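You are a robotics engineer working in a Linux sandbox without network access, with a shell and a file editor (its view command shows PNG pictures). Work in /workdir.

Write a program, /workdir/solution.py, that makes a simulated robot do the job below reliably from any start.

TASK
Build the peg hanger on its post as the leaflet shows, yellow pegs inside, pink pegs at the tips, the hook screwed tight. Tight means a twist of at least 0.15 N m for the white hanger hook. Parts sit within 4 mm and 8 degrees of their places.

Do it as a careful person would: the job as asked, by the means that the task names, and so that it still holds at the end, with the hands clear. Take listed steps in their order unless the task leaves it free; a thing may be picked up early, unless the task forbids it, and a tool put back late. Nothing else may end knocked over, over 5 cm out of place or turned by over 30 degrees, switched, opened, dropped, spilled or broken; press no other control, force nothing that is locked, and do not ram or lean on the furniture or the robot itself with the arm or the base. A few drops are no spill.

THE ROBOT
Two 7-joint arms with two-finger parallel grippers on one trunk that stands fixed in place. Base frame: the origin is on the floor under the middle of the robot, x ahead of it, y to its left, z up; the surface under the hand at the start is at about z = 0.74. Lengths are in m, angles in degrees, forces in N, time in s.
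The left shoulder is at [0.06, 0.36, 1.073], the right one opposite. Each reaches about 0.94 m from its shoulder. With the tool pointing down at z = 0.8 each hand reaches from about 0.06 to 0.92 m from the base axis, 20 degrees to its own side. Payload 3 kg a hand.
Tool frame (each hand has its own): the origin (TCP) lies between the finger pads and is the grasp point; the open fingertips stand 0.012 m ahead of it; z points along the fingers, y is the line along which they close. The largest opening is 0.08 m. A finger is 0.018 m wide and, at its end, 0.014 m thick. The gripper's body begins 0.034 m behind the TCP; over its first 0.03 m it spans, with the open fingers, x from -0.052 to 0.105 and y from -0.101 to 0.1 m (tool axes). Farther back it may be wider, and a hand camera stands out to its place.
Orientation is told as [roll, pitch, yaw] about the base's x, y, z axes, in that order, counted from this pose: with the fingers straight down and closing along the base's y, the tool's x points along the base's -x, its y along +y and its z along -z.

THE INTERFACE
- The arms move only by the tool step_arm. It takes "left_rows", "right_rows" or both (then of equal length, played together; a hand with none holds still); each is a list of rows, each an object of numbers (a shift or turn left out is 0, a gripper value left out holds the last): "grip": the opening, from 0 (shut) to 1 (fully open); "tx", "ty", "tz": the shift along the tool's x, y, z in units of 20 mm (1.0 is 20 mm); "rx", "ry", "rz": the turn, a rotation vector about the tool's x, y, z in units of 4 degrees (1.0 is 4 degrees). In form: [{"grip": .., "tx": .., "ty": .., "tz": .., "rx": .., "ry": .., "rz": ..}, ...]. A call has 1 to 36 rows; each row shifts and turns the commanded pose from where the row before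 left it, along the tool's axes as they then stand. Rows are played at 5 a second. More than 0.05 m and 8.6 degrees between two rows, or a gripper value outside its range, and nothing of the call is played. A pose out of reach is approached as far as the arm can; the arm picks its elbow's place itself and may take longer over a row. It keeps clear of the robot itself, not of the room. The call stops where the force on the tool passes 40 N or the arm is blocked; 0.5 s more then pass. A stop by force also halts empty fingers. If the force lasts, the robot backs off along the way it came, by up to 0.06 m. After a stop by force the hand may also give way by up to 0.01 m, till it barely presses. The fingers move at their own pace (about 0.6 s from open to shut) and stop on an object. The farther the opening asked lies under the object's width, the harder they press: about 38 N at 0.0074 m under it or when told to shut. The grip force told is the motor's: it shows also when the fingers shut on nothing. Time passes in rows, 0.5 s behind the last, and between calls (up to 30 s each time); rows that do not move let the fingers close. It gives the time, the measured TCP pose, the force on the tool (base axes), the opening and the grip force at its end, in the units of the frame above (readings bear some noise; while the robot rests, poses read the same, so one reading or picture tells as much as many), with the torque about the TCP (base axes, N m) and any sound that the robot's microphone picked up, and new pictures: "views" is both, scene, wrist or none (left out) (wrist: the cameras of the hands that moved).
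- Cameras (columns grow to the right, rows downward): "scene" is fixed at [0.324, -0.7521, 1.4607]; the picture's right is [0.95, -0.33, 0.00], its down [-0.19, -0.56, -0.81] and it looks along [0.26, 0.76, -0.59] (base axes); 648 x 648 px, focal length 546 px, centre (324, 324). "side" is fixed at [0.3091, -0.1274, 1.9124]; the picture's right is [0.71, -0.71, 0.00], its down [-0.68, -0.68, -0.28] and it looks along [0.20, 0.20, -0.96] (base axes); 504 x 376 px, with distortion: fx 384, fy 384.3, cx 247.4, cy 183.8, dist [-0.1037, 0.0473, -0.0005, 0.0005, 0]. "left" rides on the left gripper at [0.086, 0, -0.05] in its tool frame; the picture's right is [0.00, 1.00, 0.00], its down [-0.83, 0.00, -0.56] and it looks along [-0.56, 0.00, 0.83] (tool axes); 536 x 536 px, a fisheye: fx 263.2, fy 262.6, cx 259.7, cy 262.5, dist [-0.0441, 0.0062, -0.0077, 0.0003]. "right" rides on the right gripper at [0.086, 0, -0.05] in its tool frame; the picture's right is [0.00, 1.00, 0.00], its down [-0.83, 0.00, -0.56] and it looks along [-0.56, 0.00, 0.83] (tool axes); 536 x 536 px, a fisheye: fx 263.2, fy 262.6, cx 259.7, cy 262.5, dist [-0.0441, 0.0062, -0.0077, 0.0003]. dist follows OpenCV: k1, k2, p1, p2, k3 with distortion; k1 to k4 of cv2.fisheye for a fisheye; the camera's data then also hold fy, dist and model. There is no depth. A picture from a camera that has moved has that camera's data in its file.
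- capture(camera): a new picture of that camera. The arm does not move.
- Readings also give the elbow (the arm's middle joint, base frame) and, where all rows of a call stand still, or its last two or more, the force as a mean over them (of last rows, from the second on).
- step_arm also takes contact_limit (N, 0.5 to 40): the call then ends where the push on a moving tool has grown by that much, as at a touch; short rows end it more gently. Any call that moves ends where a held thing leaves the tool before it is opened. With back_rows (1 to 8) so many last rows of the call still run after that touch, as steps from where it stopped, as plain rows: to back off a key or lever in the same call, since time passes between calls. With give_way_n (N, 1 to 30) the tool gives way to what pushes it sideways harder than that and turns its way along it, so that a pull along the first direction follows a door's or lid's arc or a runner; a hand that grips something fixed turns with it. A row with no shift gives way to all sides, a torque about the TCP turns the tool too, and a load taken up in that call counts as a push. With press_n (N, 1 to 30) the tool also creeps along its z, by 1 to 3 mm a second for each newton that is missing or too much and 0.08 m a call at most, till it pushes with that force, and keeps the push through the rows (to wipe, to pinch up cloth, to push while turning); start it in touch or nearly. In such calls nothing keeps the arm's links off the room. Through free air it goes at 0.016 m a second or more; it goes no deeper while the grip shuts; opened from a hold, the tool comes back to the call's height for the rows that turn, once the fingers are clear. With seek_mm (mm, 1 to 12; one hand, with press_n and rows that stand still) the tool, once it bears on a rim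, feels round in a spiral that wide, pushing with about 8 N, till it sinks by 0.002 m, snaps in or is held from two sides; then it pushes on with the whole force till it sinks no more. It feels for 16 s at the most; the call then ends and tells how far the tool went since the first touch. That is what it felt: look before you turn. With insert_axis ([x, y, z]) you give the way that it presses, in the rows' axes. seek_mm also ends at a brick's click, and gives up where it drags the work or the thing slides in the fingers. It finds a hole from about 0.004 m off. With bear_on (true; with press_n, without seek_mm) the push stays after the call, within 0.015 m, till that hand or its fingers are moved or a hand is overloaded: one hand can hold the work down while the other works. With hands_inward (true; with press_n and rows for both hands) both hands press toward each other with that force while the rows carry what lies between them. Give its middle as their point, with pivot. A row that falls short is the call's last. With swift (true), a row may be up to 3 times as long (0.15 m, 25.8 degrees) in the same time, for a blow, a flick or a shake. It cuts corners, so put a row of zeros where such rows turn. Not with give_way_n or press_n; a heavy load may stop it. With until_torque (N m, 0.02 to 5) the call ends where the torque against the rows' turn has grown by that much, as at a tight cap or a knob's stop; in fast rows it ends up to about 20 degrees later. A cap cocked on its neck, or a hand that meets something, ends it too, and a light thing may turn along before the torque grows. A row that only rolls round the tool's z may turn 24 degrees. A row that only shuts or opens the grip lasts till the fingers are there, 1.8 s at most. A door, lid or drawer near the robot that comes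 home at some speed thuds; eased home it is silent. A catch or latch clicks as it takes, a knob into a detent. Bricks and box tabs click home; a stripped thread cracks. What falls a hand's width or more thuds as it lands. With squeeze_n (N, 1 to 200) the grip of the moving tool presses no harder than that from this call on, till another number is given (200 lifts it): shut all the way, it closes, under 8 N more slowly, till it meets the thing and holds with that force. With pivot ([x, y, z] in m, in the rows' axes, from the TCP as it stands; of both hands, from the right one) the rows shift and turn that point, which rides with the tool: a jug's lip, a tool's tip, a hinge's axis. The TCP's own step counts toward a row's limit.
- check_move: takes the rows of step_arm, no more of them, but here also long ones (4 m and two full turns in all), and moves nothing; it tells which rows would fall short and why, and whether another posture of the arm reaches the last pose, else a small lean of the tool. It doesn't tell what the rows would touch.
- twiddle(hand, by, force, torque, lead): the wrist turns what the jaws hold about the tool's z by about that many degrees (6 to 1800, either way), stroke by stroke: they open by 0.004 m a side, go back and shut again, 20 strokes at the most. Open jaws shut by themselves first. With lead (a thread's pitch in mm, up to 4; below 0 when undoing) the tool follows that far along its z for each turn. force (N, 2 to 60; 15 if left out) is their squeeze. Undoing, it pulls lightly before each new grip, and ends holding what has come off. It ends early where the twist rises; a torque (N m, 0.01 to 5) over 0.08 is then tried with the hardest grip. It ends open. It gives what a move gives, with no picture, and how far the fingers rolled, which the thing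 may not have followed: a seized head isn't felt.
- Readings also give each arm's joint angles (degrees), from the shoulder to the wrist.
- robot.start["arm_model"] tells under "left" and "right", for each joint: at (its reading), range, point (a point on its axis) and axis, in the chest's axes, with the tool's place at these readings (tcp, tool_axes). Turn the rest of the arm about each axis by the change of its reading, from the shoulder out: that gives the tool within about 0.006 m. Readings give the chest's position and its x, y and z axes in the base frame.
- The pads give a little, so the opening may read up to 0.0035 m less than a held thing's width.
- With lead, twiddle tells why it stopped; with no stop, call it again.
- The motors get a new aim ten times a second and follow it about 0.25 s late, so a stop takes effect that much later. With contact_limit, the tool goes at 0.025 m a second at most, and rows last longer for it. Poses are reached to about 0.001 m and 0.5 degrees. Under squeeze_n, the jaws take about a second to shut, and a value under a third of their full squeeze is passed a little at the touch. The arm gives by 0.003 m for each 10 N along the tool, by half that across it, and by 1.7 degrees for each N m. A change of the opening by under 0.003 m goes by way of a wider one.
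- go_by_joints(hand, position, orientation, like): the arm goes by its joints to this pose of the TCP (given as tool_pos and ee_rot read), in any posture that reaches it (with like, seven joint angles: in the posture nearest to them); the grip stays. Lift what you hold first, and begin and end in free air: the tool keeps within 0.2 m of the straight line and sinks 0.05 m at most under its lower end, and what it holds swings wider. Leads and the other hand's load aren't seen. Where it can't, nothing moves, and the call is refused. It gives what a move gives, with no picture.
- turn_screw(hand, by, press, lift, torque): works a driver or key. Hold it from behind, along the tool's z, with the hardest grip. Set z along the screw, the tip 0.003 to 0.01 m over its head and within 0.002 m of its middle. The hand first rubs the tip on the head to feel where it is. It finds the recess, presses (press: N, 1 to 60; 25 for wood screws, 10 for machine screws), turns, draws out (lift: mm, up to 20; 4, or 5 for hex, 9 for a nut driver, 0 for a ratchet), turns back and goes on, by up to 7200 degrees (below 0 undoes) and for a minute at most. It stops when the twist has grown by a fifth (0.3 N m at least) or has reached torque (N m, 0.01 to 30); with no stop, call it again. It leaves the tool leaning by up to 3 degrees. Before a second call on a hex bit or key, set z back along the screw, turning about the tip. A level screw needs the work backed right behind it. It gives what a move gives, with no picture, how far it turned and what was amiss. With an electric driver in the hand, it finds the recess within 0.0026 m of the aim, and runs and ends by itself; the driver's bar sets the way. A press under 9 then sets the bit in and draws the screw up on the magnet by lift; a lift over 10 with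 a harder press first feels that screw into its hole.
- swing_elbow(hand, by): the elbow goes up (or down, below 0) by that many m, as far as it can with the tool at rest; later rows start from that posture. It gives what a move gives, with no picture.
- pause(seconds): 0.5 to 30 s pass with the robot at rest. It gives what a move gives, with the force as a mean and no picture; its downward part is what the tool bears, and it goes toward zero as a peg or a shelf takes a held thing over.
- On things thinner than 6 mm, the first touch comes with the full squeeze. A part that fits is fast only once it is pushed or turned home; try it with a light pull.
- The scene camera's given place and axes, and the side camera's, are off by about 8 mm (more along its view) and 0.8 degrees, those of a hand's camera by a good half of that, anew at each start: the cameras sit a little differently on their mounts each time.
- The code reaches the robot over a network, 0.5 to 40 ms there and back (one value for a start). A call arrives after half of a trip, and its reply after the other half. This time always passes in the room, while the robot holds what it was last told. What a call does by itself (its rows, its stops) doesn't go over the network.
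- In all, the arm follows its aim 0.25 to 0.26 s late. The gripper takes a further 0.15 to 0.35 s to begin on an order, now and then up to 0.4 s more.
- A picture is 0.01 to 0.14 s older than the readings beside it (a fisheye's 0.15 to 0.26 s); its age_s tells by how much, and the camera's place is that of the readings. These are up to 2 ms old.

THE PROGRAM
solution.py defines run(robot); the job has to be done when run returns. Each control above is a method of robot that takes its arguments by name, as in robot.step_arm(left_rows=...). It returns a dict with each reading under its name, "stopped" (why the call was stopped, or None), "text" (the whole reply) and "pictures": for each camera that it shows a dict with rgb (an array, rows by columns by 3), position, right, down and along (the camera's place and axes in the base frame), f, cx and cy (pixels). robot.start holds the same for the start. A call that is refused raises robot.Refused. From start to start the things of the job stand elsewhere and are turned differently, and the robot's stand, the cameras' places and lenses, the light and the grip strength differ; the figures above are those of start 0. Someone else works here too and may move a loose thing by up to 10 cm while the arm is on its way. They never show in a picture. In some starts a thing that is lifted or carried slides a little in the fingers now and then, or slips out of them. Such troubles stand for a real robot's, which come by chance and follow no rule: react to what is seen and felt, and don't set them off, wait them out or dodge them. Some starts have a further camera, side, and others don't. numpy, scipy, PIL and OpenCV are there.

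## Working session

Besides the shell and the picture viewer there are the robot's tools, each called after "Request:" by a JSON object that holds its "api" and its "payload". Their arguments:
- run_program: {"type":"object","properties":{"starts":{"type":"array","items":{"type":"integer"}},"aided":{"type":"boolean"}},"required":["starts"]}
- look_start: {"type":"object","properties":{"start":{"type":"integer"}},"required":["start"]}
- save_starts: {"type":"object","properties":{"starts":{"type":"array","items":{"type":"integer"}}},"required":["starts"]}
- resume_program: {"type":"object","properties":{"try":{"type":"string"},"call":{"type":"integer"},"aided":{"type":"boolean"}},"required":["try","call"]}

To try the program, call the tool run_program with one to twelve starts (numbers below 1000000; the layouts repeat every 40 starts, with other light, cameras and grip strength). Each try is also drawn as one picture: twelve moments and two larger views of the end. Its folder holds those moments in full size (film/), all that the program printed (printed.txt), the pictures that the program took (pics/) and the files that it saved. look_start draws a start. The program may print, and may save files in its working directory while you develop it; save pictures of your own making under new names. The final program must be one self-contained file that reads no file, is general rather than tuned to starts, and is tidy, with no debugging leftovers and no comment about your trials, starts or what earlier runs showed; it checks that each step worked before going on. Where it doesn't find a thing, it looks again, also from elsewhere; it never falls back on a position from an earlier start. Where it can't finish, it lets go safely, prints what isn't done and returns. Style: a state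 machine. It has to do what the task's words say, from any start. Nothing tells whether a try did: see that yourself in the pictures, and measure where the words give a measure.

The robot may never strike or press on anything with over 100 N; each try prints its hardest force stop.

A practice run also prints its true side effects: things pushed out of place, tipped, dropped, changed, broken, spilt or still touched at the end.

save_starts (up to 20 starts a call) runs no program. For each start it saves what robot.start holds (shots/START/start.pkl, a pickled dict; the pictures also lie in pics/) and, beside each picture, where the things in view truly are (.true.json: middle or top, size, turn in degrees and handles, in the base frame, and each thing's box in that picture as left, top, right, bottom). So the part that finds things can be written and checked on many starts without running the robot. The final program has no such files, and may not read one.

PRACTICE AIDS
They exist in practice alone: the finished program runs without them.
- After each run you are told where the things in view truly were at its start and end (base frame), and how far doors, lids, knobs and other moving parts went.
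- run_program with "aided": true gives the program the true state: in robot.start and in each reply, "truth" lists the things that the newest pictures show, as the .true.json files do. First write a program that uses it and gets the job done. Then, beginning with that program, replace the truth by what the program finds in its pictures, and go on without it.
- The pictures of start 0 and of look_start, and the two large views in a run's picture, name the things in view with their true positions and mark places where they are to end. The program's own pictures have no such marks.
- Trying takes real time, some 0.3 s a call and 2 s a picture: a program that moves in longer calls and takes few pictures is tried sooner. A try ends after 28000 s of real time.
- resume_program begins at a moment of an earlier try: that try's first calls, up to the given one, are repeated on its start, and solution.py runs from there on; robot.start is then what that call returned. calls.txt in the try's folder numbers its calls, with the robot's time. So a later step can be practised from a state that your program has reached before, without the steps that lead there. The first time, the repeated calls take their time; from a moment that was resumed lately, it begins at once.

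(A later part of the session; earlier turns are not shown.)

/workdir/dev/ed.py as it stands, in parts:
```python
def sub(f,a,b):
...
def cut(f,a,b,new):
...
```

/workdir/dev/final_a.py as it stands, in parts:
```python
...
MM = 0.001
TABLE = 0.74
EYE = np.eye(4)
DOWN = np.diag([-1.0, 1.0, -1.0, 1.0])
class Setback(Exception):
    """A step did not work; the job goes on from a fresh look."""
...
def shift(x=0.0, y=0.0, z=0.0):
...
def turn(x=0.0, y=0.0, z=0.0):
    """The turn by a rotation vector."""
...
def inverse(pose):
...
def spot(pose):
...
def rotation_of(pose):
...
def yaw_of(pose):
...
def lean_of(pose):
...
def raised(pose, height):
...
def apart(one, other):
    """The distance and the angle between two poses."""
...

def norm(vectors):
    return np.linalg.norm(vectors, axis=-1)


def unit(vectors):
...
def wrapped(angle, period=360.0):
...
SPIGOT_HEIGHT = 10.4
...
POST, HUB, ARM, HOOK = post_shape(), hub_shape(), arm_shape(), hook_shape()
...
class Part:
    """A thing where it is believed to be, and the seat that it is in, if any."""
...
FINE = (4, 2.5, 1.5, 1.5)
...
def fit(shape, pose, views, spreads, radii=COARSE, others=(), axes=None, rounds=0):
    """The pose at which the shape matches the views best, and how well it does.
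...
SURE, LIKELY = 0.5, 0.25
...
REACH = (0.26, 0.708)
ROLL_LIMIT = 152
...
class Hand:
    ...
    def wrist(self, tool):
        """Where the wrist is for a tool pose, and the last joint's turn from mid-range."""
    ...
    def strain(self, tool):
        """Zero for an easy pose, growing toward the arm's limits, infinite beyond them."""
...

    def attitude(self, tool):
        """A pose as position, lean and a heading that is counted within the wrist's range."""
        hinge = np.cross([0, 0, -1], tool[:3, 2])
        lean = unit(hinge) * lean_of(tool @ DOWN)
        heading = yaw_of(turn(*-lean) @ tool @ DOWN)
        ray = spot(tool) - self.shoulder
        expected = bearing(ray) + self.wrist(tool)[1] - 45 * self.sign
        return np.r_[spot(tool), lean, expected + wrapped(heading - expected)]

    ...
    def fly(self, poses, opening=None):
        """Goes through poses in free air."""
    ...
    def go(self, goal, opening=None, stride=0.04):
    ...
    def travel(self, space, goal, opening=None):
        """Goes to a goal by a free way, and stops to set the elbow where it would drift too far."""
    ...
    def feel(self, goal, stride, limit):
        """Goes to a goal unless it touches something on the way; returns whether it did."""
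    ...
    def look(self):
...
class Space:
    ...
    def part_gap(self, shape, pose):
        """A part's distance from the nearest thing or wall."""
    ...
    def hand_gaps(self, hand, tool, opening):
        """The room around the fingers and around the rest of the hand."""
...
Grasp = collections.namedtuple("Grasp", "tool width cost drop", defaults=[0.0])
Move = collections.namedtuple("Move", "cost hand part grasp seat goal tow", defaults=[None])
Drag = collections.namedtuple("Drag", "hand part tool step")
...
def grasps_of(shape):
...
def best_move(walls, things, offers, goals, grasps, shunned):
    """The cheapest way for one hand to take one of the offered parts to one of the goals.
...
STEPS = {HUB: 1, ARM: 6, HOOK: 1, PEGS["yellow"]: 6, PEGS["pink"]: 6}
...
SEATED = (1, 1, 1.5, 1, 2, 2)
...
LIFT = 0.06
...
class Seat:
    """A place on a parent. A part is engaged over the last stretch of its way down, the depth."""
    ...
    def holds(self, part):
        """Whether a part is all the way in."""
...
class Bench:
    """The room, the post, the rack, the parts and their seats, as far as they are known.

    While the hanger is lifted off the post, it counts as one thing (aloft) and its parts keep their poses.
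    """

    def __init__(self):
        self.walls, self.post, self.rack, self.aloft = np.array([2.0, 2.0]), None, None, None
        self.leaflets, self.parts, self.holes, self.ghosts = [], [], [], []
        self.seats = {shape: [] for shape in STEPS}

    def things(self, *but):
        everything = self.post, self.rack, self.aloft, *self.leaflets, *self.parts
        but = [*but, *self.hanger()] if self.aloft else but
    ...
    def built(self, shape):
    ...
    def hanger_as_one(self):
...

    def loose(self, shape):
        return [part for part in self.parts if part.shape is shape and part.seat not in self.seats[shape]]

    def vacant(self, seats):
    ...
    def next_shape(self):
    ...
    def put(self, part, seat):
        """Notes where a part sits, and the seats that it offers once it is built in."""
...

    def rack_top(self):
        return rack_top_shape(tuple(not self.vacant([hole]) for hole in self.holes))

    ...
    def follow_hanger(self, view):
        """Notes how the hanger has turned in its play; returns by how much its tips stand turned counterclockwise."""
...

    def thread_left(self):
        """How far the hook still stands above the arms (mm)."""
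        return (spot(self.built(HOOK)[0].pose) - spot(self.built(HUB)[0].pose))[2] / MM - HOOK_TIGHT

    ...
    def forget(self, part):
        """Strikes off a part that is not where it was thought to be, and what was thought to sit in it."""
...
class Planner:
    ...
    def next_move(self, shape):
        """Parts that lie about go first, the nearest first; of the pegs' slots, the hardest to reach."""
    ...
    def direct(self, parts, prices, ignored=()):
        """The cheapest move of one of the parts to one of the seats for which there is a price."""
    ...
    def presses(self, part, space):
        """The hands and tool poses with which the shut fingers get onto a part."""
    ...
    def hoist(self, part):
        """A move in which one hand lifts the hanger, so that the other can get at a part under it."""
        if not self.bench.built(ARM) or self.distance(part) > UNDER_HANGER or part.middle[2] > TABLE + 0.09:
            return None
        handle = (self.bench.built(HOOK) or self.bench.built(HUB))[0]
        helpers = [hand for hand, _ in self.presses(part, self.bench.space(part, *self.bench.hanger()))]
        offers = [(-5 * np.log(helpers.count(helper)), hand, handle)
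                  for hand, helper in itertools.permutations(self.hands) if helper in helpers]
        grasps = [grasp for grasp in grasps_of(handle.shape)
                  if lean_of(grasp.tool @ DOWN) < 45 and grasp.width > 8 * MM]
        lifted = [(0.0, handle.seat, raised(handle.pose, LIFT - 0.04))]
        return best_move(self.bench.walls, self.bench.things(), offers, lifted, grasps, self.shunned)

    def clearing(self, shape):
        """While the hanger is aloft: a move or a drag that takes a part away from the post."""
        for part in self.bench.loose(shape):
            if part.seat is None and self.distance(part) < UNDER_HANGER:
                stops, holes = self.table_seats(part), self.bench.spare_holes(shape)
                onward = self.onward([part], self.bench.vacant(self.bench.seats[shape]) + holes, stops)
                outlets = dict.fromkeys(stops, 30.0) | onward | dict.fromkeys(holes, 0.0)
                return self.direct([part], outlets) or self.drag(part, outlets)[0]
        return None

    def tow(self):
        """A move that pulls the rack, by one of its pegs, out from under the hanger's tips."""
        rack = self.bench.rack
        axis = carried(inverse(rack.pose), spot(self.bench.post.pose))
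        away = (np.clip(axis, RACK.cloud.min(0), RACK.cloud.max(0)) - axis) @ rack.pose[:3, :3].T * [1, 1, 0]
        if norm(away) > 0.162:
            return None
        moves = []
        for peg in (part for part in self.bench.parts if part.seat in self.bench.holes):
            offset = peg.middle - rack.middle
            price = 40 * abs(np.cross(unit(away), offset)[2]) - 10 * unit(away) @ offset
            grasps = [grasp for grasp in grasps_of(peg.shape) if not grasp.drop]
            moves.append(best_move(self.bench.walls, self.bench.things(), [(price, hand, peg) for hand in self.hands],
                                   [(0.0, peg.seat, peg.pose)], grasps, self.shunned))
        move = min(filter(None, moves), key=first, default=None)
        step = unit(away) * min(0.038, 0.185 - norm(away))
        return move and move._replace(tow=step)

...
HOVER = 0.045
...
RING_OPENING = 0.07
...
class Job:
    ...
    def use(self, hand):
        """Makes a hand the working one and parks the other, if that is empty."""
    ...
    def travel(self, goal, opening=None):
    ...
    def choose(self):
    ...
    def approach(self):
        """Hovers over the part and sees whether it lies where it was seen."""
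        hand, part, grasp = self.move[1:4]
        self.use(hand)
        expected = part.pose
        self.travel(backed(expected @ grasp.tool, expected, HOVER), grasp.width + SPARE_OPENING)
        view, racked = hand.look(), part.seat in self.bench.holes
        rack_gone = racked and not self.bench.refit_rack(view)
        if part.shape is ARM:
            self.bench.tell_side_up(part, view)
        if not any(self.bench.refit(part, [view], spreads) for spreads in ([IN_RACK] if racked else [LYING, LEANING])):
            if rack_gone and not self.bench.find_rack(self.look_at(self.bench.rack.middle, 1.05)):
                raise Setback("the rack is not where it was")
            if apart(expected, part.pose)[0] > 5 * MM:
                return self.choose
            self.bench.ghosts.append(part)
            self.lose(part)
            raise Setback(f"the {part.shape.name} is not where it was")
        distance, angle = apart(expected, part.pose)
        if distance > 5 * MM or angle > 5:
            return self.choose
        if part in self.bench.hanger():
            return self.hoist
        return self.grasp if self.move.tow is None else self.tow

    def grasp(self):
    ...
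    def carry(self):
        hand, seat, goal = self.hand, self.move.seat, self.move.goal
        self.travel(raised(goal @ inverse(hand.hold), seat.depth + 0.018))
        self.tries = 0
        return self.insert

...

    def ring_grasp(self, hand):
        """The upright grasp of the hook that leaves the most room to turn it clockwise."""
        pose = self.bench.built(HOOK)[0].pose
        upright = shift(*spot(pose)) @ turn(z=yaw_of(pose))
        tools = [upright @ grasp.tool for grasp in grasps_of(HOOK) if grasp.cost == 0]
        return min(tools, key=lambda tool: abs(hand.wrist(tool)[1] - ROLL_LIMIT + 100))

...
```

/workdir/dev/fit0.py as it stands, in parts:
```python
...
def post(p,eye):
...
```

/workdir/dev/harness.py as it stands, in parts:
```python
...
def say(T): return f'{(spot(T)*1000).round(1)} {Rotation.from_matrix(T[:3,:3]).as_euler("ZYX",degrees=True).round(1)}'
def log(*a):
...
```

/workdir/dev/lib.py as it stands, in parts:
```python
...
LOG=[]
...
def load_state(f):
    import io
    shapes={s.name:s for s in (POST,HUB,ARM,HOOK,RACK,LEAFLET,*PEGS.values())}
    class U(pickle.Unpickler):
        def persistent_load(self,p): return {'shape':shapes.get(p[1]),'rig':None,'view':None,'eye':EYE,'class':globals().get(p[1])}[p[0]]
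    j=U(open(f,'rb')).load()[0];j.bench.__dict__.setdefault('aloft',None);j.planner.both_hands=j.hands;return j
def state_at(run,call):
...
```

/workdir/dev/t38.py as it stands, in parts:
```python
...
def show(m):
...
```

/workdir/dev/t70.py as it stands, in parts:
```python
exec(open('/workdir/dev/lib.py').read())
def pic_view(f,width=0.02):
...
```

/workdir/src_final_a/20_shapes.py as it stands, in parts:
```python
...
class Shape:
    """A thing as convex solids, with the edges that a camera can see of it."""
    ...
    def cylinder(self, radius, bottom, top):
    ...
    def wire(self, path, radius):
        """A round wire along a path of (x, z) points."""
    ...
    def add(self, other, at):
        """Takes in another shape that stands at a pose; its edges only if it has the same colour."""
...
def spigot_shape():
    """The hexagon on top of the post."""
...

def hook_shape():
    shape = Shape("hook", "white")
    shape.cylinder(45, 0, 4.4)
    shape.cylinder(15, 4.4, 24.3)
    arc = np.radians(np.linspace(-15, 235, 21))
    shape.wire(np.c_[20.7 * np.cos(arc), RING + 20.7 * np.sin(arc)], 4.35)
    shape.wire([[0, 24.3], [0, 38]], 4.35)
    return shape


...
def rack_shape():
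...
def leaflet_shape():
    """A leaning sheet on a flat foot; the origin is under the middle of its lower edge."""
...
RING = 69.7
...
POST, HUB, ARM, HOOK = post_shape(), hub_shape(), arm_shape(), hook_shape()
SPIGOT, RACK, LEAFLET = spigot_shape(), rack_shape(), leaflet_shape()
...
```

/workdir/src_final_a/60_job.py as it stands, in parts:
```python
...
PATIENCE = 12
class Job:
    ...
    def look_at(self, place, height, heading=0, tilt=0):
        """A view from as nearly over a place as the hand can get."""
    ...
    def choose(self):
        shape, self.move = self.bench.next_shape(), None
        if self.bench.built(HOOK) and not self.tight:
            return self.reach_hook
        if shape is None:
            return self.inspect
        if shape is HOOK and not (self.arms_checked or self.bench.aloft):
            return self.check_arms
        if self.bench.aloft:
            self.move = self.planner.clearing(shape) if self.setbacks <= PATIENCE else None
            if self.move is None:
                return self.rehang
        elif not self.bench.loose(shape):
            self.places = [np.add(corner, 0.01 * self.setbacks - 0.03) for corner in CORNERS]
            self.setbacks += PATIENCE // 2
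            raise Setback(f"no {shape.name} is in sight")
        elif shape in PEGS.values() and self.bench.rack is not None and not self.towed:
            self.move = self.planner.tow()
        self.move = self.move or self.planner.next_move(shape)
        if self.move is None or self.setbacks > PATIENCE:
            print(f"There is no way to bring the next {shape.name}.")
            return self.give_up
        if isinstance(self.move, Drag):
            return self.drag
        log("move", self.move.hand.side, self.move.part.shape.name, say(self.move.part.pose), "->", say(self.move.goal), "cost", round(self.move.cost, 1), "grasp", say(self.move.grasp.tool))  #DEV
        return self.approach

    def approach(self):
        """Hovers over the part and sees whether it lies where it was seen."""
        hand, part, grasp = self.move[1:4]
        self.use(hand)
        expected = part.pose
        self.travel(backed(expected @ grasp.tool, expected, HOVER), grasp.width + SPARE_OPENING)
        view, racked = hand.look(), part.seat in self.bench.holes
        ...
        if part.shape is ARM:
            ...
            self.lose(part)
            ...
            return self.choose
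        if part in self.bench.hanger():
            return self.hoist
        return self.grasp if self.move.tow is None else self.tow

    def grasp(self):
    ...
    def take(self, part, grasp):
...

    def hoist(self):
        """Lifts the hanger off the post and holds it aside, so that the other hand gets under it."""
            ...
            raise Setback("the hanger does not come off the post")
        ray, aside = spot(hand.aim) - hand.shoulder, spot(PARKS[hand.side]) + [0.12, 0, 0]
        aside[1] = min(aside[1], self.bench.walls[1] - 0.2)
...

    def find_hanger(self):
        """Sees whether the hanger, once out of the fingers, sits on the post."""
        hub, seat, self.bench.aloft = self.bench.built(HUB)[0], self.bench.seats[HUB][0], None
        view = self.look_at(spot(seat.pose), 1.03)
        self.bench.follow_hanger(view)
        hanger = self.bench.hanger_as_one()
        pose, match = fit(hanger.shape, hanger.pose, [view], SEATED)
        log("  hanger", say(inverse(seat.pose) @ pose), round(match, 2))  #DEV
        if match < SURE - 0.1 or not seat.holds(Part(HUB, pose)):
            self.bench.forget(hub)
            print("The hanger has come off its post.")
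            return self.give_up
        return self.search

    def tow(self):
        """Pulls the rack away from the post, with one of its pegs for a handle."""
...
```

View /workdir/dev/a.png

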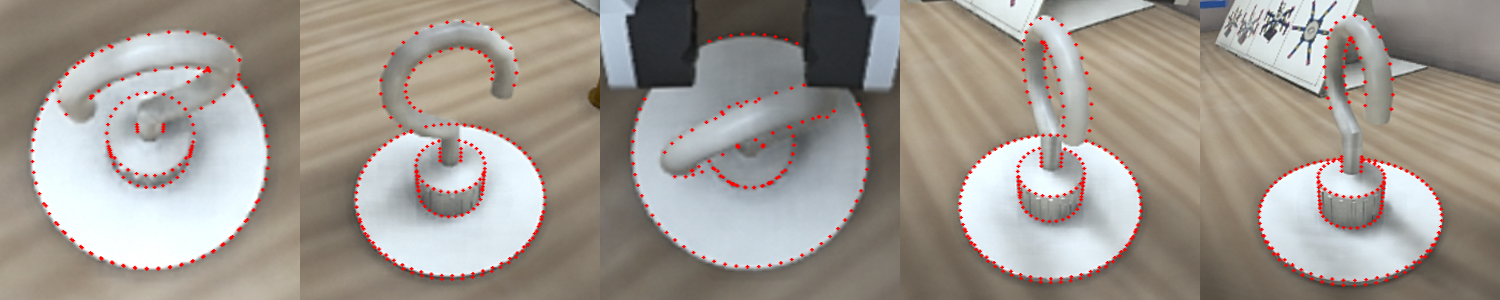

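```bash
cd /workdir; sed -n 140,198p src/20_shapes.py; sed -n 222,268p src/20_shapes.py; cat dev/ed.py; cat dev/sim.py | head -70; cat dev/t38.py
```

```text
    def boxes(self):
        """The solids' bounding boxes, as lowest and highest corners."""
        return np.array([[corners.min(0), corners.max(0)] for corners in self.corners])


def polygon(radius, count):
    angles = np.arange(count) * 2 * np.pi / count
    return radius * np.c_[np.cos(angles), np.sin(angles)]


def oblong(length, width, x=0.0, y=0.0):
    return np.array([[-1, -1], [1, -1], [1, 1], [-1, 1]]) * [length / 2, width / 2] + [x, y]


def stacked(outline, levels):
    return np.concatenate([np.c_[outline, np.full(len(outline), z)] for z in levels])


def post_shape():
    shape = Shape("post", "grey", 90)
    shape.prism(oblong(100, 100), 0, 5)
    shape.cylinder(14, 5, 73.6)
    shape.cylinder(46.8, 73.6, 77.6)
    shape.prism(polygon(9.25, 6), 77.6, 88)
    return shape


def spigot_shape():
    """The hexagon on top of the post."""
    shape = Shape("spigot", "grey", 60)
    shape.prism(polygon(9.25, 6), 77.6, 88)
    return shape


def hub_shape():
    shape = Shape("hub", "white", 60)
    shape.cylinder(46, 0, 14)
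    shape.cylinder(50, 14, 18)
    shape.cylinder(10, 18, 34)
    shape.cylinder(5.7, 34, 50)
    shape.rim(polygon(9.75, 6)[:, ::-1], 0)
    for angle in range(0, 360, 60):
        shape.prism(oblong(14, 6, 36) @ turn(z=angle)[:2, :2].T, 18, 34.6)
        shape.rim(oblong(11, 3, 36) @ turn(z=angle)[:2, :2].T, 36)
    return shape


def arm_shape():
    """The origin is under the socket; x runs to the tip."""
    shape = Shape("arm", "blue", spacing=2.0)
    shape.prism(oblong(21, 16, 0.1), 0, 20)
    shape.prism(oblong(111.4, 16, 66.3), 0, 9.8)
    for z in (0, 20):
        shape.rim(oblong(14.5, 6.5), z)
    for x, z in itertools.product(SLOTS.values(), (0, 9.8)):
        shape.rim(oblong(14.8, 9.7, x), z)
    return shape


            shape.samples(np.array([[2.55 * x, y, 2.55 * z - 33.6]]), np.array([[-z, 0, x]]))
    return shape


def rack_shape():
    shape = Shape("rack", None, 180, 6.0)
    shape.solid(oblong(184, 150), 0, RACK_TOP)
    return shape


@functools.cache
def rack_top_shape(filled):
    """The rack's top, with peg heads in the holes that are filled."""
    shape = Shape("rack's top", "yellow or pink", 180 if all(filled) else 360, 6.0)
    shape.rim(oblong(184, 150), RACK_TOP)
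    for hole, full in zip(HOLES, filled):
        if full:
            shape.prism(oblong(14, 20.2, *spot(hole)[:2] / MM), RACK_TOP + 0.4, RACK_TOP + 9.6)
        else:
            shape.rim(oblong(9.7, 14.8, *spot(hole)[:2] / MM), RACK_TOP)
    return shape


def leaflet_shape():
    """A leaning sheet on a flat foot; the origin is under the middle of its lower edge."""
    shape = Shape("leaflet", "white", spacing=12.0)
    corners = carried(SHEET, stacked(oblong(297, 420, 148.5), [0]) * MM) / MM
    for start, end in zip(corners, np.roll(corners, 1, 0)):
        shape.line(start, end)
    shape.solid(oblong(297, 420, 148.5), -2, 0, SHEET)
    shape.solid(oblong(195, 420, 102), 0, 3)
    return shape


SHEET = shift(z=7 * MM) @ turn(y=-60)
SLOTS = {"yellow": 60.1, "pink": 108.2}
RING = 69.7
PEG_DEPTH = 58.0
RACK_TOP = 63.0
SPIGOT_HEIGHT = 10.4
HOLES = [shift(x * 46.1 * MM, y * 50 * MM, RACK_TOP * MM) @ turn(z=90)
         for x in (-1.5, -0.5, 0.5, 1.5) for y in (-1, 0, 1)]
POST, HUB, ARM, HOOK = post_shape(), hub_shape(), arm_shape(), hook_shape()
SPIGOT, RACK, LEAFLET = spigot_shape(), rack_shape(), leaflet_shape()
PEGS = {colour: peg_shape(colour) for colour in SLOTS}


def sub(f,a,b):
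    f='/workdir/src/'+f.replace('.py','')+'.py' if '/' not in f else f
    t=open(f).read(); assert t.count(a)==1,(f,a,t.count(a)); open(f,'w').write(t.replace(a,b))
def cut(f,a,b,new):
    f='/workdir/src/'+f.replace('.py','')+'.py' if '/' not in f else f
    t=open(f).read(); i=t.index(a); j=t.index(b,i) if b else len(t); open(f,'w').write(t[:i]+new+t[j:])
from ik import *
import sys,os
L=pickle.load(open('/workdir/dev/layouts.pkl','rb'))
SH={'hub':HUB,'arm':ARM,'hook':HOOK}
class FakeRobot:
    class Refused(Exception): pass
    def __init__(s,start):
        s.start=s.r=dict(start);s.k={h:Kin(start,h) for h in('left','right')};s.aim={h:s.k[h].fk(s.k[h].q)[0] for h in s.k};s.stat={h:[] for h in s.k};s.n=0;s.sw=0;s.dev=0
    def read(s):
        for h,k in s.k.items():
            T=k.fk(k.q)[0];s.r[h+'_tool_pos']=spot(T);s.r[h+'_ee_rot']=Rotation.from_matrix((T@DOWN)[:3,:3]).as_euler('xyz',degrees=True);s.r[h+'_joint angles']=k.q.copy()
        s.r['stopped']=None;s.n+=1;return s.r
    def note(s,h): k=s.k[h];s.stat[h].append([k.elbow()[1],abs(k.swivel()),abs(k.q[0]),np.delete(np.minimum(k.q-k.rng[:,0],k.rng[:,1]-k.q),3).min(),apart(k.fk(k.q)[0],s.aim[h])[0]])
    def step_arm(s,**a):
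        for h in s.k:
            for r in a.get(h+'_rows',()):
                v=np.array([r.get(x,0) for x in ROW_KEYS]);A=s.aim[h];s.aim[h]=A@shift(*v[:3]*.02)@turn(*v[3:]*4)
                s.k[h].goto(A@shift(*v[:3]*.01)@turn(*v[3:]*2));s.k[h].goto(s.aim[h]);s.note(h)
                if 'grip' in r: s.r[h+'_gripper_width']=max(.01,r['grip']*.08)
        return s.read()
    def go_by_joints(s,hand,position,orientation,like):
        k=s.k[hand];q0=k.q;k.q=np.array(like);k.goto(s.aim[hand]);s.sw+=1;s.dev=max(s.dev,apart(k.fk((q0+k.q)/2)[0],s.aim[hand])[0]);s.note(hand);return s.read()
    def report(s,wall):
        o=''
        for h,v in s.stat.items():
            v=np.array(v or [[0]*5]);o+=f' |{h[0]}'+(f' wall {(wall-v[:,0].max())*1e3:.0f}' if h=='left' else '')+f' sw {v[:,1].max():.0f} q1 {v[:,2].max():.0f} marg {v[:,3].min():.0f} err {v[:,4].max()*1e3:.0f}'
        return o+f' | swings {s.sw} dev {s.dev*1e3:.0f} calls {s.n}'
def make(k,L=L):
    s=pickle.load(open(f'/workdir/shots/{k%20}/start.pkl','rb'));rig=Rig(FakeRobot(s))
    hands=[Hand(rig,h) for h in('left','right')];b=Bench();b.walls=L[k]['walls'];b.leaflets=[Part(LEAFLET,P) for P in L[k]['leaflets']]
    for n,P in L[k]['parts']:
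        if n=='post': b.set_post(P)
        elif n=='rack': b.set_rack(P if abs(yaw_of(P))<90 else P@turn(z=180))
        else: b.parts.append(Part(SH[n],P))
    for h,c in zip(b.holes,'YPYYPPYYPPPY'): b.parts.append(Part(PEGS['yellow' if c=='Y' else 'pink'],h.pose,h))
    return b,hands
def sim(k,L=L,routes=True):
    b,hands=make(k,L);pl=Planner(b,hands);out=[];t=time.time();paths={h.side:[('start',[h.aim])] for h in hands}
    towed=False
    for n in range(40):
        sh=b.next_shape()
        if sh is None: break
        if sh in PEGS.values() and not towed:
            m=pl.tow()
            if m:
                towed=True;step=m.tow;b.move(b.rack,shift(*step)@b.rack.pose);out.append(f'TOW{m.hand.side[0]}{(step*1000).round()}({m.cost:.0f})');continue
        m=pl.next_move(sh)
        if m and not isinstance(m,Drag) and m.part.seat is m.seat: out.append('HOIST');break
        if isinstance(m,Drag):
            d=m
            if d:
                out.append(f'DRAG{d.hand.side[0]}{(d.part.middle*1000).round()}{(d.step*1000).round()}/{lean_of(d.tool@DOWN):.0f}');pl.shunned.append(d.tool)
                if routes:
                    h=d.hand
                    for o in hands:
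                        if o is not h and o.active: o.travel(b.space(),PARKS[o.side],.03)
                        o.active=o is h
                    try: h.travel(b.space(),backed(d.tool,EYE,HOVER),0.0)
                    except Setback as e: out.append('!'+str(e))
                    for T in (d.tool,shift(*d.step)@d.tool,raised(shift(*d.step)@d.tool,HOVER)): h.play(h.line(h.aim,T))
                d.part.pose=shift(*d.step*.85)@d.part.pose;continue
        if not m: out.append('STUCK '+sh.name+str([(p.middle*1000).round() for p in b.loose(sh)][:3]));break
        h=m.hand;tool=m.part.pose@m.grasp.tool;final=m.seat in b.seats[m.part.shape];dr=min(m.grasp.drop,m.seat.depth);note=''
        def go(h,T,op,tag):
            try: h.travel(b.space(h.load),T,op);r=''
            except Setback as e:
                r='!'+tag+str(e)[:6];pickle.dump((h.aim,T,op,h.side,h.hold,h.load and h.load.shape.name,[(p.shape.name,p.pose) for p in b.things(h.load)],b.walls),open(f'/tmp/fail{k}.pkl','wb'));h.play(h.line(h.aim,T))
            return r
        def put(T): h.play(h.line(h.aim,T))
        for o in hands:
from lib import *
def show(m):
    if m is None: return 'NONE'
    if isinstance(m,Drag): return f'drag {m.hand.side} tilt {lean_of(m.tool@DOWN):.0f} at {say(m.tool)} step {(m.step*1e3).round()}'
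    if m.part.seat is m.seat: return f'hoist {m.hand.side} by {m.part.shape.name} w{m.grasp.width*1e3:.0f} lean {lean_of(m.grasp.tool@DOWN):.0f} cost {m.cost:.1f}'
    return f'move {m.hand.side} cost {m.cost:.1f} grasp lean {lean_of(m.grasp.tool@DOWN):.0f} w{m.grasp.width*1e3:.0f} tool lean {lean_of(m.part.pose@m.grasp.tool@DOWN):.0f} -> '+('table' if m.seat.parent is None else m.seat.parent.shape.name)+say(m.goal)
if __name__=='__main__':
  for a in sys.argv[1:]:
    r,c=a.split(':');j=load_state(max(f for f in glob.glob(f'/workdir/runs/{r}/state_*choose.pkl') if int(f.split('state_')[1][:4])<=int(c)))
    b=j.bench;j.planner.shunned=[];sh=b.next_shape();t=time.time()
    print(a,sh.name,'post',say(b.post.pose),'rack',say(b.rack.pose),[say(p.pose) for p in b.loose(sh) if p.seat is None][:2])
    print('   ',show(j.planner.next_move(sh)),f'{time.time()-t:.0f}s',flush=True)
```

```bash
cd /workdir; export OMP_NUM_THREADS=1 OPENBLAS_NUM_THREADS=1; PYTHONPATH=dev python - <<'E'
from ed import *
# ring heading
sub('20_shapes','''def hook_shape():
    shape = Shape("hook", "white")
    shape.cylinder(45, 0, 4.4)
    shape.cylinder(15, 4.4, 24.3)
    arc = np.radians(np.linspace(-15, 235, 21))
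    shape.wire(np.c_[20.7 * np.cos(arc), RING + 20.7 * np.sin(arc)], 4.35)
''','''def ring_shape():
    """The open ring on top of the hook."""
    shape = Shape("ring", "white")
    arc = np.radians(np.linspace(-15, 235, 21))
    shape.wire(np.c_[20.7 * np.cos(arc), RING + 20.7 * np.sin(arc)], 4.35)
    return shape


def hook_shape():
    shape = Shape("hook", "white")
    shape.cylinder(45, 0, 4.4)
    shape.cylinder(15, 4.4, 24.3)
    shape.add(ring_shape(), EYE)
''')
sub('20_shapes','SPIGOT, RACK, LEAFLET = spigot_shape(), rack_shape(), leaflet_shape()','SPIGOT, HOOK_RING, RACK, LEAFLET = spigot_shape(), ring_shape(), rack_shape(), leaflet_shape()')
sub('55_model','''    def rack_top(self):''','''    def tell_heading(self, hook, view):
        """The hook's disc looks the same from all sides; gives it the heading at which its ring matches best."""
        fits = [fit(HOOK_RING, hook.pose @ turn(z=yaw), [view], (1, 1, 1, 0, 0, 6), FINE) for yaw in range(0, 360, 12)]
        pose, match = max(fits, key=lambda item: item[1])
        twist = yaw_of(inverse(hook.pose) @ pose)
        log("  heading", round(twist), round(match, 2), round(fits[0][1], 2))  #DEV
        if match > max(fits[0][1] + 0.12, 0.42) and abs(wrapped(twist, 180)) > 8:
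            hook.pose = hook.pose @ turn(z=twist)

    def rack_top(self):''')
sub('60_job','''        distance, angle = apart(expected, part.pose)
''','''        if part.shape is HOOK:
            self.bench.tell_heading(part, view)
        distance, angle = apart(expected, part.pose)
''')
# lean for far hooks
sub('40_hand','''    def attitude(self, tool):''','''    def eased(self, tool):
        """A pose at the end of the arm's reach, with the tool leant back by a few degrees."""
        excess = norm(self.wrist(tool)[0] - self.shoulder) - REACH[1] + 0.005
        hinge = unit(np.cross(spot(tool) - self.shoulder, [0, 0, 1]))
        return shift(*spot(tool)) @ turn(*hinge * np.clip(excess / 0.0036, 0, 5)) @ shift(*-spot(tool)) @ tool

    def attitude(self, tool):''')
cut('60_job','    def ring_grasp(self, hand):','        self.tries = 0\n        return self.grip_hook','''    def ring_grasp(self, hand, height=0.0):
        """The upright grasp of the hook that leaves the most room to turn it clockwise."""
        pose = self.bench.built(HOOK)[0].pose
        upright = raised(shift(*spot(pose)) @ turn(z=yaw_of(pose)), height)
        tools = [hand.eased(upright @ grasp.tool) for grasp in grasps_of(HOOK) if grasp.cost == 0]
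        return min(tools, key=lambda tool: abs(hand.wrist(tool)[1] - ROLL_LIMIT + 100))

    def reach_hook(self):
        hook = self.bench.built(HOOK)[0]
        self.use(min(self.hands, key=lambda hand: hand.strain(self.ring_grasp(hand, HOVER))
                     + norm(hook.middle - hand.shoulder) * 1e-3))
        self.travel(self.ring_grasp(self.hand, HOVER), RING_OPENING)
        self.bench.tell_heading(hook, self.hand.look())
        self.travel(self.ring_grasp(self.hand, HOVER))
        if self.hand.feel(self.ring_grasp(self.hand), 5 * MM, 4):
            raise Setback("the fingers touched something beside the hook")
''')
E
sed -n 74,86p src/20_shapes.py; grep -n "\.tow\b" -r src dev/x_*.py
```

```text
    def add(self, other, at):
        """Takes in another shape that stands at a pose; its edges only if it has the same colour."""
        self.cloud = np.r_[self.cloud, carried(at, other.cloud)]
        self.corners += [carried(at, corners) for corners in other.corners]
        for normals, depths, middle, size in other.solids:
            turned = normals @ at[:3, :3].T
            self.solids.append((turned, depths + turned @ spot(at), carried(at, middle), size))
        if other.colour == self.colour:
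            points, ways, radii = np.split(other.edges, [3, 6], 1)
            self.edges = np.r_[self.edges, np.c_[carried(at, points), ways @ at[:3, :3].T, radii]]

    def outline(self, eye):
        """Edge points and their directions, as seen from an eye in the shape's frame."""
src/60_job.py:137:            self.move = self.planner.tow()
src/60_job.py:172:        return self.grasp if self.move.tow is None else self.tow
src/60_job.py:366:        step, before = self.move.tow, spot(part.pose)
```

```bash
cd /workdir; export OMP_NUM_THREADS=1 OPENBLAS_NUM_THREADS=1; PYTHONPATH=dev python - <<'E'
from ed import *
sub('60_job','''        hook = self.bench.built(HOOK)[0]
        self.use(min(self.hands, key=lambda hand: hand.strain(self.ring_grasp(hand, HOVER))
                     + norm(hook.middle - hand.shoulder) * 1e-3))
        self.travel(self.ring_grasp(self.hand, HOVER), RING_OPENING)
        self.bench.tell_heading(hook, self.hand.look())
        self.travel(self.ring_grasp(self.hand, HOVER))
        if self.hand.feel(self.ring_grasp(self.hand), 5 * MM, 4):
''','''        hand = min(self.hands, key=lambda hand: hand.strain(self.ring_grasp(hand, HOVER)))
        self.use(hand)
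        self.travel(self.ring_grasp(hand, HOVER), RING_OPENING)
        self.bench.tell_heading(self.bench.built(HOOK)[0], hand.look())
        hand.go(self.ring_grasp(hand, HOVER))
        if hand.feel(self.ring_grasp(hand), 5 * MM, 4):
''')
sub('10_basics','''def norm(vectors):''','''def between(start, end, twist):
    """The poses from one to another, turning about a fixed axis by no more than a twist each."""
    rotation = rotation_of(inverse(start) @ end)
    return [shift(*share * (spot(end) - spot(start))) @ start @ turn(*share * rotation)
            for share in np.linspace(0, 1, int(norm(rotation) / twist) + 2)]


def norm(vectors):''')
sub('50_plan','Move = collections.namedtuple("Move", "cost hand part grasp seat goal tow", defaults=[None])','Move = collections.namedtuple("Move", "cost hand part grasp seat goal purpose way", defaults=["grasp", None])')
sub('55_model','return move and move._replace(tow=step)','return move and move._replace(purpose="tow", way=step)')
sub('60_job','step, before = self.move.tow, spot(part.pose)','step, before = self.move.way, spot(part.pose)')
sub('60_job','''        if part in self.bench.hanger():
            return self.hoist
        return self.grasp if self.move.tow is None else self.tow
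''','''        return getattr(self, self.move.purpose)
''')
sub('55_model','''    def loose(self, shape):''','''    def handle(self):
        """The part by which the hanger is lifted."""
        return (self.built(HOOK) or self.built(HUB))[0]

    def way_round(self, goal):
        """The hub's poses on a free way from just over its spigot round to over a goal, if there is one."""
        hanger, space = self.hanger_as_one(), self.space(self.post, *self.hanger())
        ways = (between(raised(hanger.pose, lift), raised(goal, lift), 5) for lift in (0.016, 0.04))
        return next((way for way in ways if all(space.part_gap(hanger.shape, pose) > 4 * MM for pose in way)), None)

    def loose(self, shape):''')
sub('55_model','''    def thread_left(self):''','''    def locate_hanger(self, hanger, view):
        """Notes how a hanger that was let go stands on the post, or on top of its spigot; returns whether it does."""
        hub = self.built(HUB)[0]
        upright = shift(*spot(hub.seat.pose)) @ turn(z=yaw_of(hanger.pose))
        fits = [fit(hanger.shape, upright, [view], SEATED)]
        if fits[0][1] < SURE + 0.1:
            fits += [fit(hanger.shape, raised(upright, rise) @ turn(z=yaw), [view], (2, 2, 4, 5, 5, 4))
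                     for yaw in range(-24, 25, 6) for rise in (0, hub.seat.depth)]
        pose, match = max(fits, key=lambda item: item[1])
        log("  hanger", say(inverse(hub.seat.pose) @ pose), round(match, 2), len(fits))  #DEV
        self.move(hub, pose)
        return match > SURE - 0.1 and norm(spot(pose) - spot(upright)) < 0.02

    def thread_left(self):''')
cut('55_model','        handle = (self.bench.built(HOOK) or self.bench.built(HUB))[0]\n','    def clearing(self','''        hub, handle = self.bench.built(HUB)[0], self.bench.handle()
        helpers = [hand for hand, _ in self.presses(part, self.bench.space(part, *self.bench.hanger()))]
        offers = [(-5 * np.log(helpers.count(helper)), hand, handle)
                  for hand, helper in itertools.permutations(self.hands) if helper in helpers]
        move = self.lifting(offers, [raised(hub.pose, LIFT - 0.04)])
        return move and move._replace(goal=hub.pose, purpose="hoist")

    def lifting(self, offers, way):
        """The cheapest of the offers to take the hanger by its handle through these poses of the hub."""
        hub, handle = self.bench.built(HUB)[0], self.bench.handle()
        poses, space = [pose @ inverse(hub.pose) @ handle.pose for pose in way], self.bench.space(*self.bench.hanger())
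        moves = []
        for price, hand, _ in offers:
            grasps = [grasp for grasp in grasps_of(handle.shape)
                      if lean_of(grasp.tool @ DOWN) < 45 and grasp.width > 8 * MM
                      and all(hand.strain(pose @ grasp.tool) < np.inf
                              and min(space.hand_gaps(hand, pose @ grasp.tool, grasp.width)) > 5 * MM
                              for pose in poses[::3])]
            moves.append(best_move(self.bench.walls, self.bench.things(), [(price, hand, handle)],
                                   [(0.0, handle.seat, raised(poses[-1], -SPIGOT_HEIGHT * MM))], grasps, self.shunned))
        return min(filter(None, moves), key=first, default=None)

    def turning(self, shape):
        """A move that lifts the hanger and sets it back turned: square on its spigot, with vacant seats in reach."""
        hub, seats, moves = self.bench.built(HUB)[0], self.bench.vacant(self.bench.seats.get(shape, [])), []
        before, least = hub.pose, 0 if self.bench.is_perched() else 30
        for goal in hub.seat.poses(HUB):
            way = least <= apart(before, goal)[1] < 135 and self.bench.way_round(goal)
            move = way and self.lifting([(0.0, hand, self.bench.handle()) for hand in self.hands], way)
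            if move:
                self.bench.move(hub, goal)
                gains = [self.direct(self.bench.loose(shape), {seat: -30.0}) for seat in seats]
                self.bench.move(hub, before)
                cost = move.cost + apart(before, goal)[1] / 30 + sum(gain.cost for gain in gains if gain)
                log("  turning", round(yaw_of(inverse(before) @ goal)), move.hand.side, round(move.cost, 1), [gain and round(gain.cost + 30, 1) for gain in gains])  #DEV
                if any(gains) or not least:
                    moves.append(move._replace(cost=cost, goal=goal, purpose="turn_hanger", way=way))
        return min(moves, key=first, default=None)

''')
sub('55_model','''    def handle(self):''','''    def is_perched(self):
        """Whether the hanger has come to rest on its spigot instead of over it."""
        return any(not hub.seat.holds(hub) for hub in self.built(HUB))

    def handle(self):''')
cut('60_job','    def hoist(self):','        ray, aside = spot(hand.aim)','''    def lift_hanger(self, height):
        """Takes the hanger off the post, and notes the move that sets it back."""
        hand, handle, grasp, _, goal = self.move[1:6]
        self.setbacks += 2
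        self.take(handle, grasp)
        hanger = self.bench.aloft = self.bench.hanger_as_one()
        hand.load, hand.hold = hanger, hand.hold @ inverse(handle.pose) @ hanger.pose
        seat = Seat(self.bench.post, inverse(self.bench.post.pose) @ goal, SPIGOT_HEIGHT)
        self.rehanging = Move(0.0, hand, hanger, grasp._replace(tool=inverse(hand.hold)), seat, goal)
        if hand.feel(raised(hand.aim, height), 4 * MM, 12):
            raise Setback("the hanger does not come off the post")
        return hanger

    def turn_hanger(self):
        """Lifts the hanger just off its spigot and turns it, to set it back at once."""
        hand, way = self.hand, self.move.way
        self.lift_hanger(spot(way[-1])[2] - spot(self.move.goal)[2])
        hand.fly([pose @ inverse(hand.hold) for pose in way])
        self.move, self.tries = self.rehanging, 0
        return self.insert

    def hoist(self):
        """Lifts the hanger off the post and holds it aside, so that the other hand gets under it."""
        hand, hanger = self.hand, self.lift_hanger(LIFT)
''')
cut('60_job','    def find_hanger(self):','    def tow(self):','''    def find_hanger(self):
        """Sees how the hanger, once out of the fingers, sits on the post."""
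        hub, hanger, self.bench.aloft = self.bench.built(HUB)[0], self.bench.aloft, None
        self.bench.move(hub, shift(*spot(hub.seat.pose)) @ turn(z=yaw_of(hanger.pose)))
        view = self.look_at(spot(hub.pose), 1.03)
        if not self.bench.locate_hanger(hanger, view):
            self.bench.forget(hub)
            print("The hanger has come off its post.")
            return self.give_up
        if not self.bench.is_perched():
            self.bench.follow_hanger(view)
        return self.search

''')
sub('60_job','''        if self.bench.built(HOOK) and not self.tight:
            return self.reach_hook
''','''        if self.bench.is_perched():
            self.move = self.planner.turning(shape)
            return self.approach if self.move and self.setbacks <= PATIENCE else self.give_up
        if self.bench.built(HOOK) and not self.tight:
            return self.reach_hook
''')
sub('60_job','''        self.move = self.move or self.planner.next_move(shape)
''','''        self.move = self.move or self.planner.next_move(shape) or self.bench.built(ARM) and self.planner.turning(shape)
''')
sub('60_job','if self.move is None or self.setbacks > PATIENCE:','if not self.move or self.setbacks > PATIENCE:')
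E
grep -n "def choose" -A34 src/60_job.py; cat dev/build.py | head -60
```

```text
120:    def choose(self):
121-        shape, self.move = self.bench.next_shape(), None
122-        if self.bench.is_perched():
123-            self.move = self.planner.turning(shape)
124-            return self.approach if self.move and self.setbacks <= PATIENCE else self.give_up
125-        if self.bench.built(HOOK) and not self.tight:
126-            return self.reach_hook
127-        if shape is None:
128-            return self.inspect
129-        if shape is HOOK and not (self.arms_checked or self.bench.aloft):
130-            return self.check_arms
131-        if self.bench.aloft:
132-            self.move = self.planner.clearing(shape) if self.setbacks <= PATIENCE else None
133-            if self.move is None:
134-                return self.rehang
135-        elif not self.bench.loose(shape):
136-            self.places = [np.add(corner, 0.01 * self.setbacks - 0.03) for corner in CORNERS]
137-            self.setbacks += PATIENCE // 2
138-            raise Setback(f"no {shape.name} is in sight")
139-        elif shape in PEGS.values() and self.bench.rack is not None and not self.towed:
140-            self.move = self.planner.tow()
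141-        self.move = self.move or self.planner.next_move(shape) or self.bench.built(ARM) and self.planner.turning(shape)
142-        if not self.move or self.setbacks > PATIENCE:
143-            print(f"There is no way to bring the next {shape.name}.")
144-            return self.give_up
145-        if isinstance(self.move, Drag):
146-            return self.drag
147-        log("move", self.move.hand.side, self.move.part.shape.name, say(self.move.part.pose), "->", say(self.move.goal), "cost", round(self.move.cost, 1), "grasp", say(self.move.grasp.tool))  #DEV
148-        return self.approach
149-
150-    def approach(self):
151-        """Hovers over the part and sees whether it lies where it was seen."""
152-        hand, part, grasp = self.move[1:4]
153-        self.use(hand)
154-        expected = part.pose
import glob,sys,re,base64,zlib
def source(dev=True):
    t=''.join(open(f).read() for f in sorted(glob.glob('/workdir/src/*.py')))
    if not dev: t=''.join(l for l in t.splitlines(True) if not l.rstrip().endswith('#DEV'))
    return t
if __name__=='__main__':
    # final | dev [extra.py] [state.pkl]
    if sys.argv[1]=='final': t=source(False)
    else:
        t=source(True)+open('/workdir/dev/harness.py').read()
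        for a in sys.argv[1:]:
            if a.endswith('.pkl'):
                n=int(re.search(r'state_(\d+)',a).group(1))
                t+=f'\n_DATA={base64.b64encode(zlib.compress(open(a,"rb").read()))!r}\ndef resumed(robot): return restore(robot,_DATA,{n})\ndef run(robot):\n    job,name=resumed(robot) if robot.start["time_s"]>1 else (Job(robot),"survey")\n    job.run(getattr(job,name))\n'
        for a in sys.argv[1:]:
            if a.endswith('.py'): t+=open(a).read()
    open('/workdir/solution.py','w').write(t); compile(t,'solution.py','exec'); print(len(t.splitlines()),'lines')
```

```bash
cd /workdir; export OMP_NUM_THREADS=1 OPENBLAS_NUM_THREADS=1; PYTHONPATH=dev python - <<'E'
from ed import *
cut('55_model','    def is_perched(self):','    def handle(self):','')
sub('55_model','''    While the hanger is lifted off the post, it counts as one thing (aloft) and its parts keep their poses.
''','''    While the hanger is lifted off the post, it counts as one thing (aloft) and its parts keep their poses.
    It is perched if it has come to rest on top of the spigot instead of over it.
''')
sub('55_model','''        self.seats = {shape: [] for shape in STEPS}
''','''        self.seats, self.perched = {shape: [] for shape in STEPS}, False
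''')
sub('55_model','''        self.move(hub, pose)
        return match > SURE - 0.1 and norm''','''        self.perched = not hub.seat.holds(Part(HUB, pose))
        self.move(hub, pose if self.perched else shift(*spot(pose)[:2], spot(upright)[2]) @ turn(z=yaw_of(pose)))
        return match > SURE - 0.1 and norm''')
sub('55_model','''        hub, seats, moves = self.bench.built(HUB)[0], self.bench.vacant(self.bench.seats.get(shape, [])), []
        before, least = hub.pose, 0 if self.bench.is_perched() else 30
''','''        if not self.bench.built(ARM):
            return None
        hub, seats, moves = self.bench.built(HUB)[0], self.bench.vacant(self.bench.seats.get(shape, [])), []
        before, least = hub.pose, 0 if self.bench.perched else 30
''')
sub('55_model','if any(gains) or not least:','if any(gains) or self.bench.perched:')
sub('60_job','if self.bench.is_perched():','if self.bench.perched:')
sub('60_job','if not self.bench.is_perched():','if not self.bench.perched:')
sub('60_job',' or self.bench.built(ARM) and self.planner.turning(shape)',' or self.planner.turning(shape)')
sub('60_job','if not self.move or self.setbacks > PATIENCE:','if self.move is None or self.setbacks > PATIENCE:')
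sub('dev/lib.py',"j.bench.__dict__.setdefault('aloft',None);","j.bench.__dict__.setdefault('aloft',None);j.bench.__dict__.setdefault('perched',False);") if False else None
E
sed -i "s/j.bench.__dict__.setdefault('aloft',None);/j.bench.__dict__.setdefault('aloft',None);j.bench.__dict__.setdefault('perched',False);/" dev/lib.py
sed -i "s/if m.part.seat is m.seat: return f'hoist/if m.part.seat is m.seat: return f'{m.purpose} {yaw_of(m.goal):.0f}/" dev/t38.py
cat > dev/t72.py <<'E'
from t38 import *
# moves a mid-run bench to far posts and plays the pegs through with the planner
f=sorted(glob.glob('/workdir/runs/035_start2[0-3]/state_*choose.pkl'))
for post,hy in (((.76,.05),0),((.81,.1),20),((.81,.1),70)):
    j=next(j for j in map(load_state,f[14:]) if j.tight)
    b=j.bench;d=shift(*(np.array(post)-spot(b.post.pose)[:2]))
    b.move(b.post,d@b.post.pose);b.leaflets[0].pose=shift(post[0]+.13,post[1],TABLE);b.move(b.rack,shift(.6,-.15,TABLE));b.walls[0]=1.15
    b.built(HOOK)[0].pose=shift(*spot(b.built(HOOK)[0].pose))@turn(z=hy)
    for h in j.hands: T=j.ring_grasp(h);print(h.side,'ring',round(lean_of(T@DOWN),1),round(norm(h.wrist(T)[0]-h.shoulder),4),round(h.strain(j.ring_grasp(h,HOVER)),2))
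    while b.next_shape():
        sh=b.next_shape();t=time.time();LOG.clear();m=j.planner.next_move(sh) or j.planner.turning(sh)
        print(post,sh.name,show(m)[:110],f'{time.time()-t:.0f}s',[l[1:] for l in LOG if 'turning' in l[0]],flush=True)
        if m is None: break
        if m.purpose=='turn_hanger': b.move(b.built(HUB)[0],m.goal)
        else: m.part.pose=m.goal;b.put(m.part,m.seat)
E
cd dev; timeout 550 python t72.py 2>&1 | sed 's/np.float64//g' | cut -c1-330
```

```text
left ring 0.0 0.6821 1.05
right ring 5.0 0.7089 inf
(0.76, 0.05) yellow peg move left cost 0.8 grasp lean 0 w14 tool lean 0 -> arm[676.2  97.5 846. ] [150.9   0.    0. ] 0s []
(0.76, 0.05) yellow peg move left cost 3.8 grasp lean 5 w14 tool lean 5 -> arm[759.6 146.  846.7] [90.6  0.   0. ] 0s []
(0.76, 0.05) pink peg move left cost 5.5 grasp lean 30 w14 tool lean 30 -> arm[884.6 122.5 845.3] [30.3  0.   0. ] 3s []
(0.76, 0.05) pink peg move right cost 1.4 grasp lean 0 w14 tool lean 0 -> arm[760.5 -93.5 845.8] [90.  0.  0.] 2s []
(0.76, 0.05) pink peg move left cost 1.0 grasp lean 0 w14 tool lean 0 -> arm[636.2 -22.3 845.3] [-149.4    0.     0. ] 2s []
(0.76, 0.05) pink peg move left cost 1.3 grasp lean 5 w14 tool lean 5 -> arm[634.1 121.  845.7] [150.9   0.    0. ] 1s []
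(0.76, 0.05) pink peg move left cost 2.2 grasp lean 5 w14 tool lean 5 -> arm[759.1 194.1 846.7] [90.6  0.   0. ] 1s []
(0.76, 0.05) pink peg turn_hanger -30 left by hook w9 lean 10 cost -25.8 2s [(60, 'left', (1.5), [None]), (120, 'left', (1.7), [(2.4)]), (-120, 'left', (1.7), [1.5]), (-60, 'left', 0.7, [1.5])]
(0.76, 0.05) pink peg move right cost 1.5 grasp lean 0 w14 tool lean 0 -> arm[762.2 -93.6 846.9] [91.  0.  0.] 0s []
left ring 2.0 0.7026 1.7
right ring 5.0 0.7772 inf
(0.81, 0.1) yellow peg move left cost 1.6 grasp lean 0 w14 tool lean 0 -> arm[809.6 196.  846.7] [90.6  0.   0. ] 0s []
(0.81, 0.1) yellow peg move left cost 1.4 grasp lean 0 w14 tool lean 0 -> arm[726.2 147.5 846. ] [150.9   0.    0. ] 0s []
(0.81, 0.1) pink peg move right cost 4.8 grasp lean 20 w14 tool lean 20 -> arm[810.5 -43.5 845.8] [90.  0.  0.] 3s []
(0.81, 0.1) pink peg move left cost 1.1 grasp lean 0 w14 tool lean 0 -> arm[809.1 244.1 846.7] [90.6  0.   0. ] 2s []
(0.81, 0.1) pink peg move left cost 1.0 grasp lean 0 w14 tool lean 0 -> arm[686.2  27.7 845.3] [-149.4    0.     0. ] 2s []
(0.81, 0.1) pink peg move left cost 1.2 grasp lean 0 w14 tool lean 0 -> arm[684.1 171.  845.7] [150.9   0.    0. ] 1s []
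(0.81, 0.1) pink peg turn_hanger 150 left by hook w50 lean 20 cost -47.8 3s [(60, 'left', 4.6, [1.3, None]), (120, 'left', (5.5), [1.3, 1.3]), (-120, 'left', (5.1), [(4.9), 1.3]), (-60, 'left', (1.5), [None, (4.9)])]
(0.81, 0.1) pink peg move left cost 1.3 grasp lean 5 w14 tool lean 5 -> arm[684.5 170.8 846.1] [150.6   0.    0. ] 0s []
(0.81, 0.1) pink peg move left cost 2.4 grasp lean 15 w14 tool lean 15 -> arm[807.8 243.6 846.9] [91.  0.  0.] 0s []
left ring 2.0 0.7026 1.81
right ring 5.0 0.7772 inf
(0.81, 0.1) yellow peg move left cost 1.6 grasp lean 0 w14 tool lean 0 -> arm[809.6 196.  846.7] [90.6  0.   0. ] 0s []
(0.81, 0.1) yellow peg move left cost 1.4 grasp lean 0 w14 tool lean 0 -> arm[726.2 147.5 846. ] [150.9   0.    0. ] 0s []
(0.81, 0.1) pink peg move right cost 4.8 grasp lean 20 w14 tool lean 20 -> arm[810.5 -43.5 845.8] [90.  0.  0.] 3s []
(0.81, 0.1) pink peg move left cost 1.1 grasp lean 0 w14 tool lean 0 -> arm[809.1 244.1 846.7] [90.6  0.   0. ] 2s []
(0.81, 0.1) pink peg move left cost 1.0 grasp lean 0 w14 tool lean 0 -> arm[686.2  27.7 845.3] [-149.4    0.     0. ] 2s []
(0.81, 0.1) pink peg move left cost 1.2 grasp lean 0 w14 tool lean 0 -> arm[684.1 171.  845.7] [150.9   0.    0. ] 1s []
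(0.81, 0.1) pink peg turn_hanger 90 left by hook w50 lean 20 cost -21.8 2s [(60, 'left', (4.9), [1.3, None]), (-60, 'left', (4.9), [None, (4.9)])]
(0.81, 0.1) pink peg move left cost 1.3 grasp lean 5 w14 tool lean 5 -> arm[808.6 244.1 846.1] [90.6  0.   0. ] 1s []
(0.81, 0.1) pink peg turn_hanger 150 left by hook w9 lean 10 cost -24.1 1s [(-60, 'left', (4.8), [None]), (60, 'left', (1.5), [(2.4)]), (-120, 'left', (5.2), [(4.9)])]
(0.81, 0.1) pink peg move left cost 2.4 grasp lean 15 w14 tool lean 15 -> arm[807.8 243.6 846.9] [91.  0.  0.] 0s []
```

```bash
cd /workdir; python dev/build.py dev
```

```text
2668 lines
```

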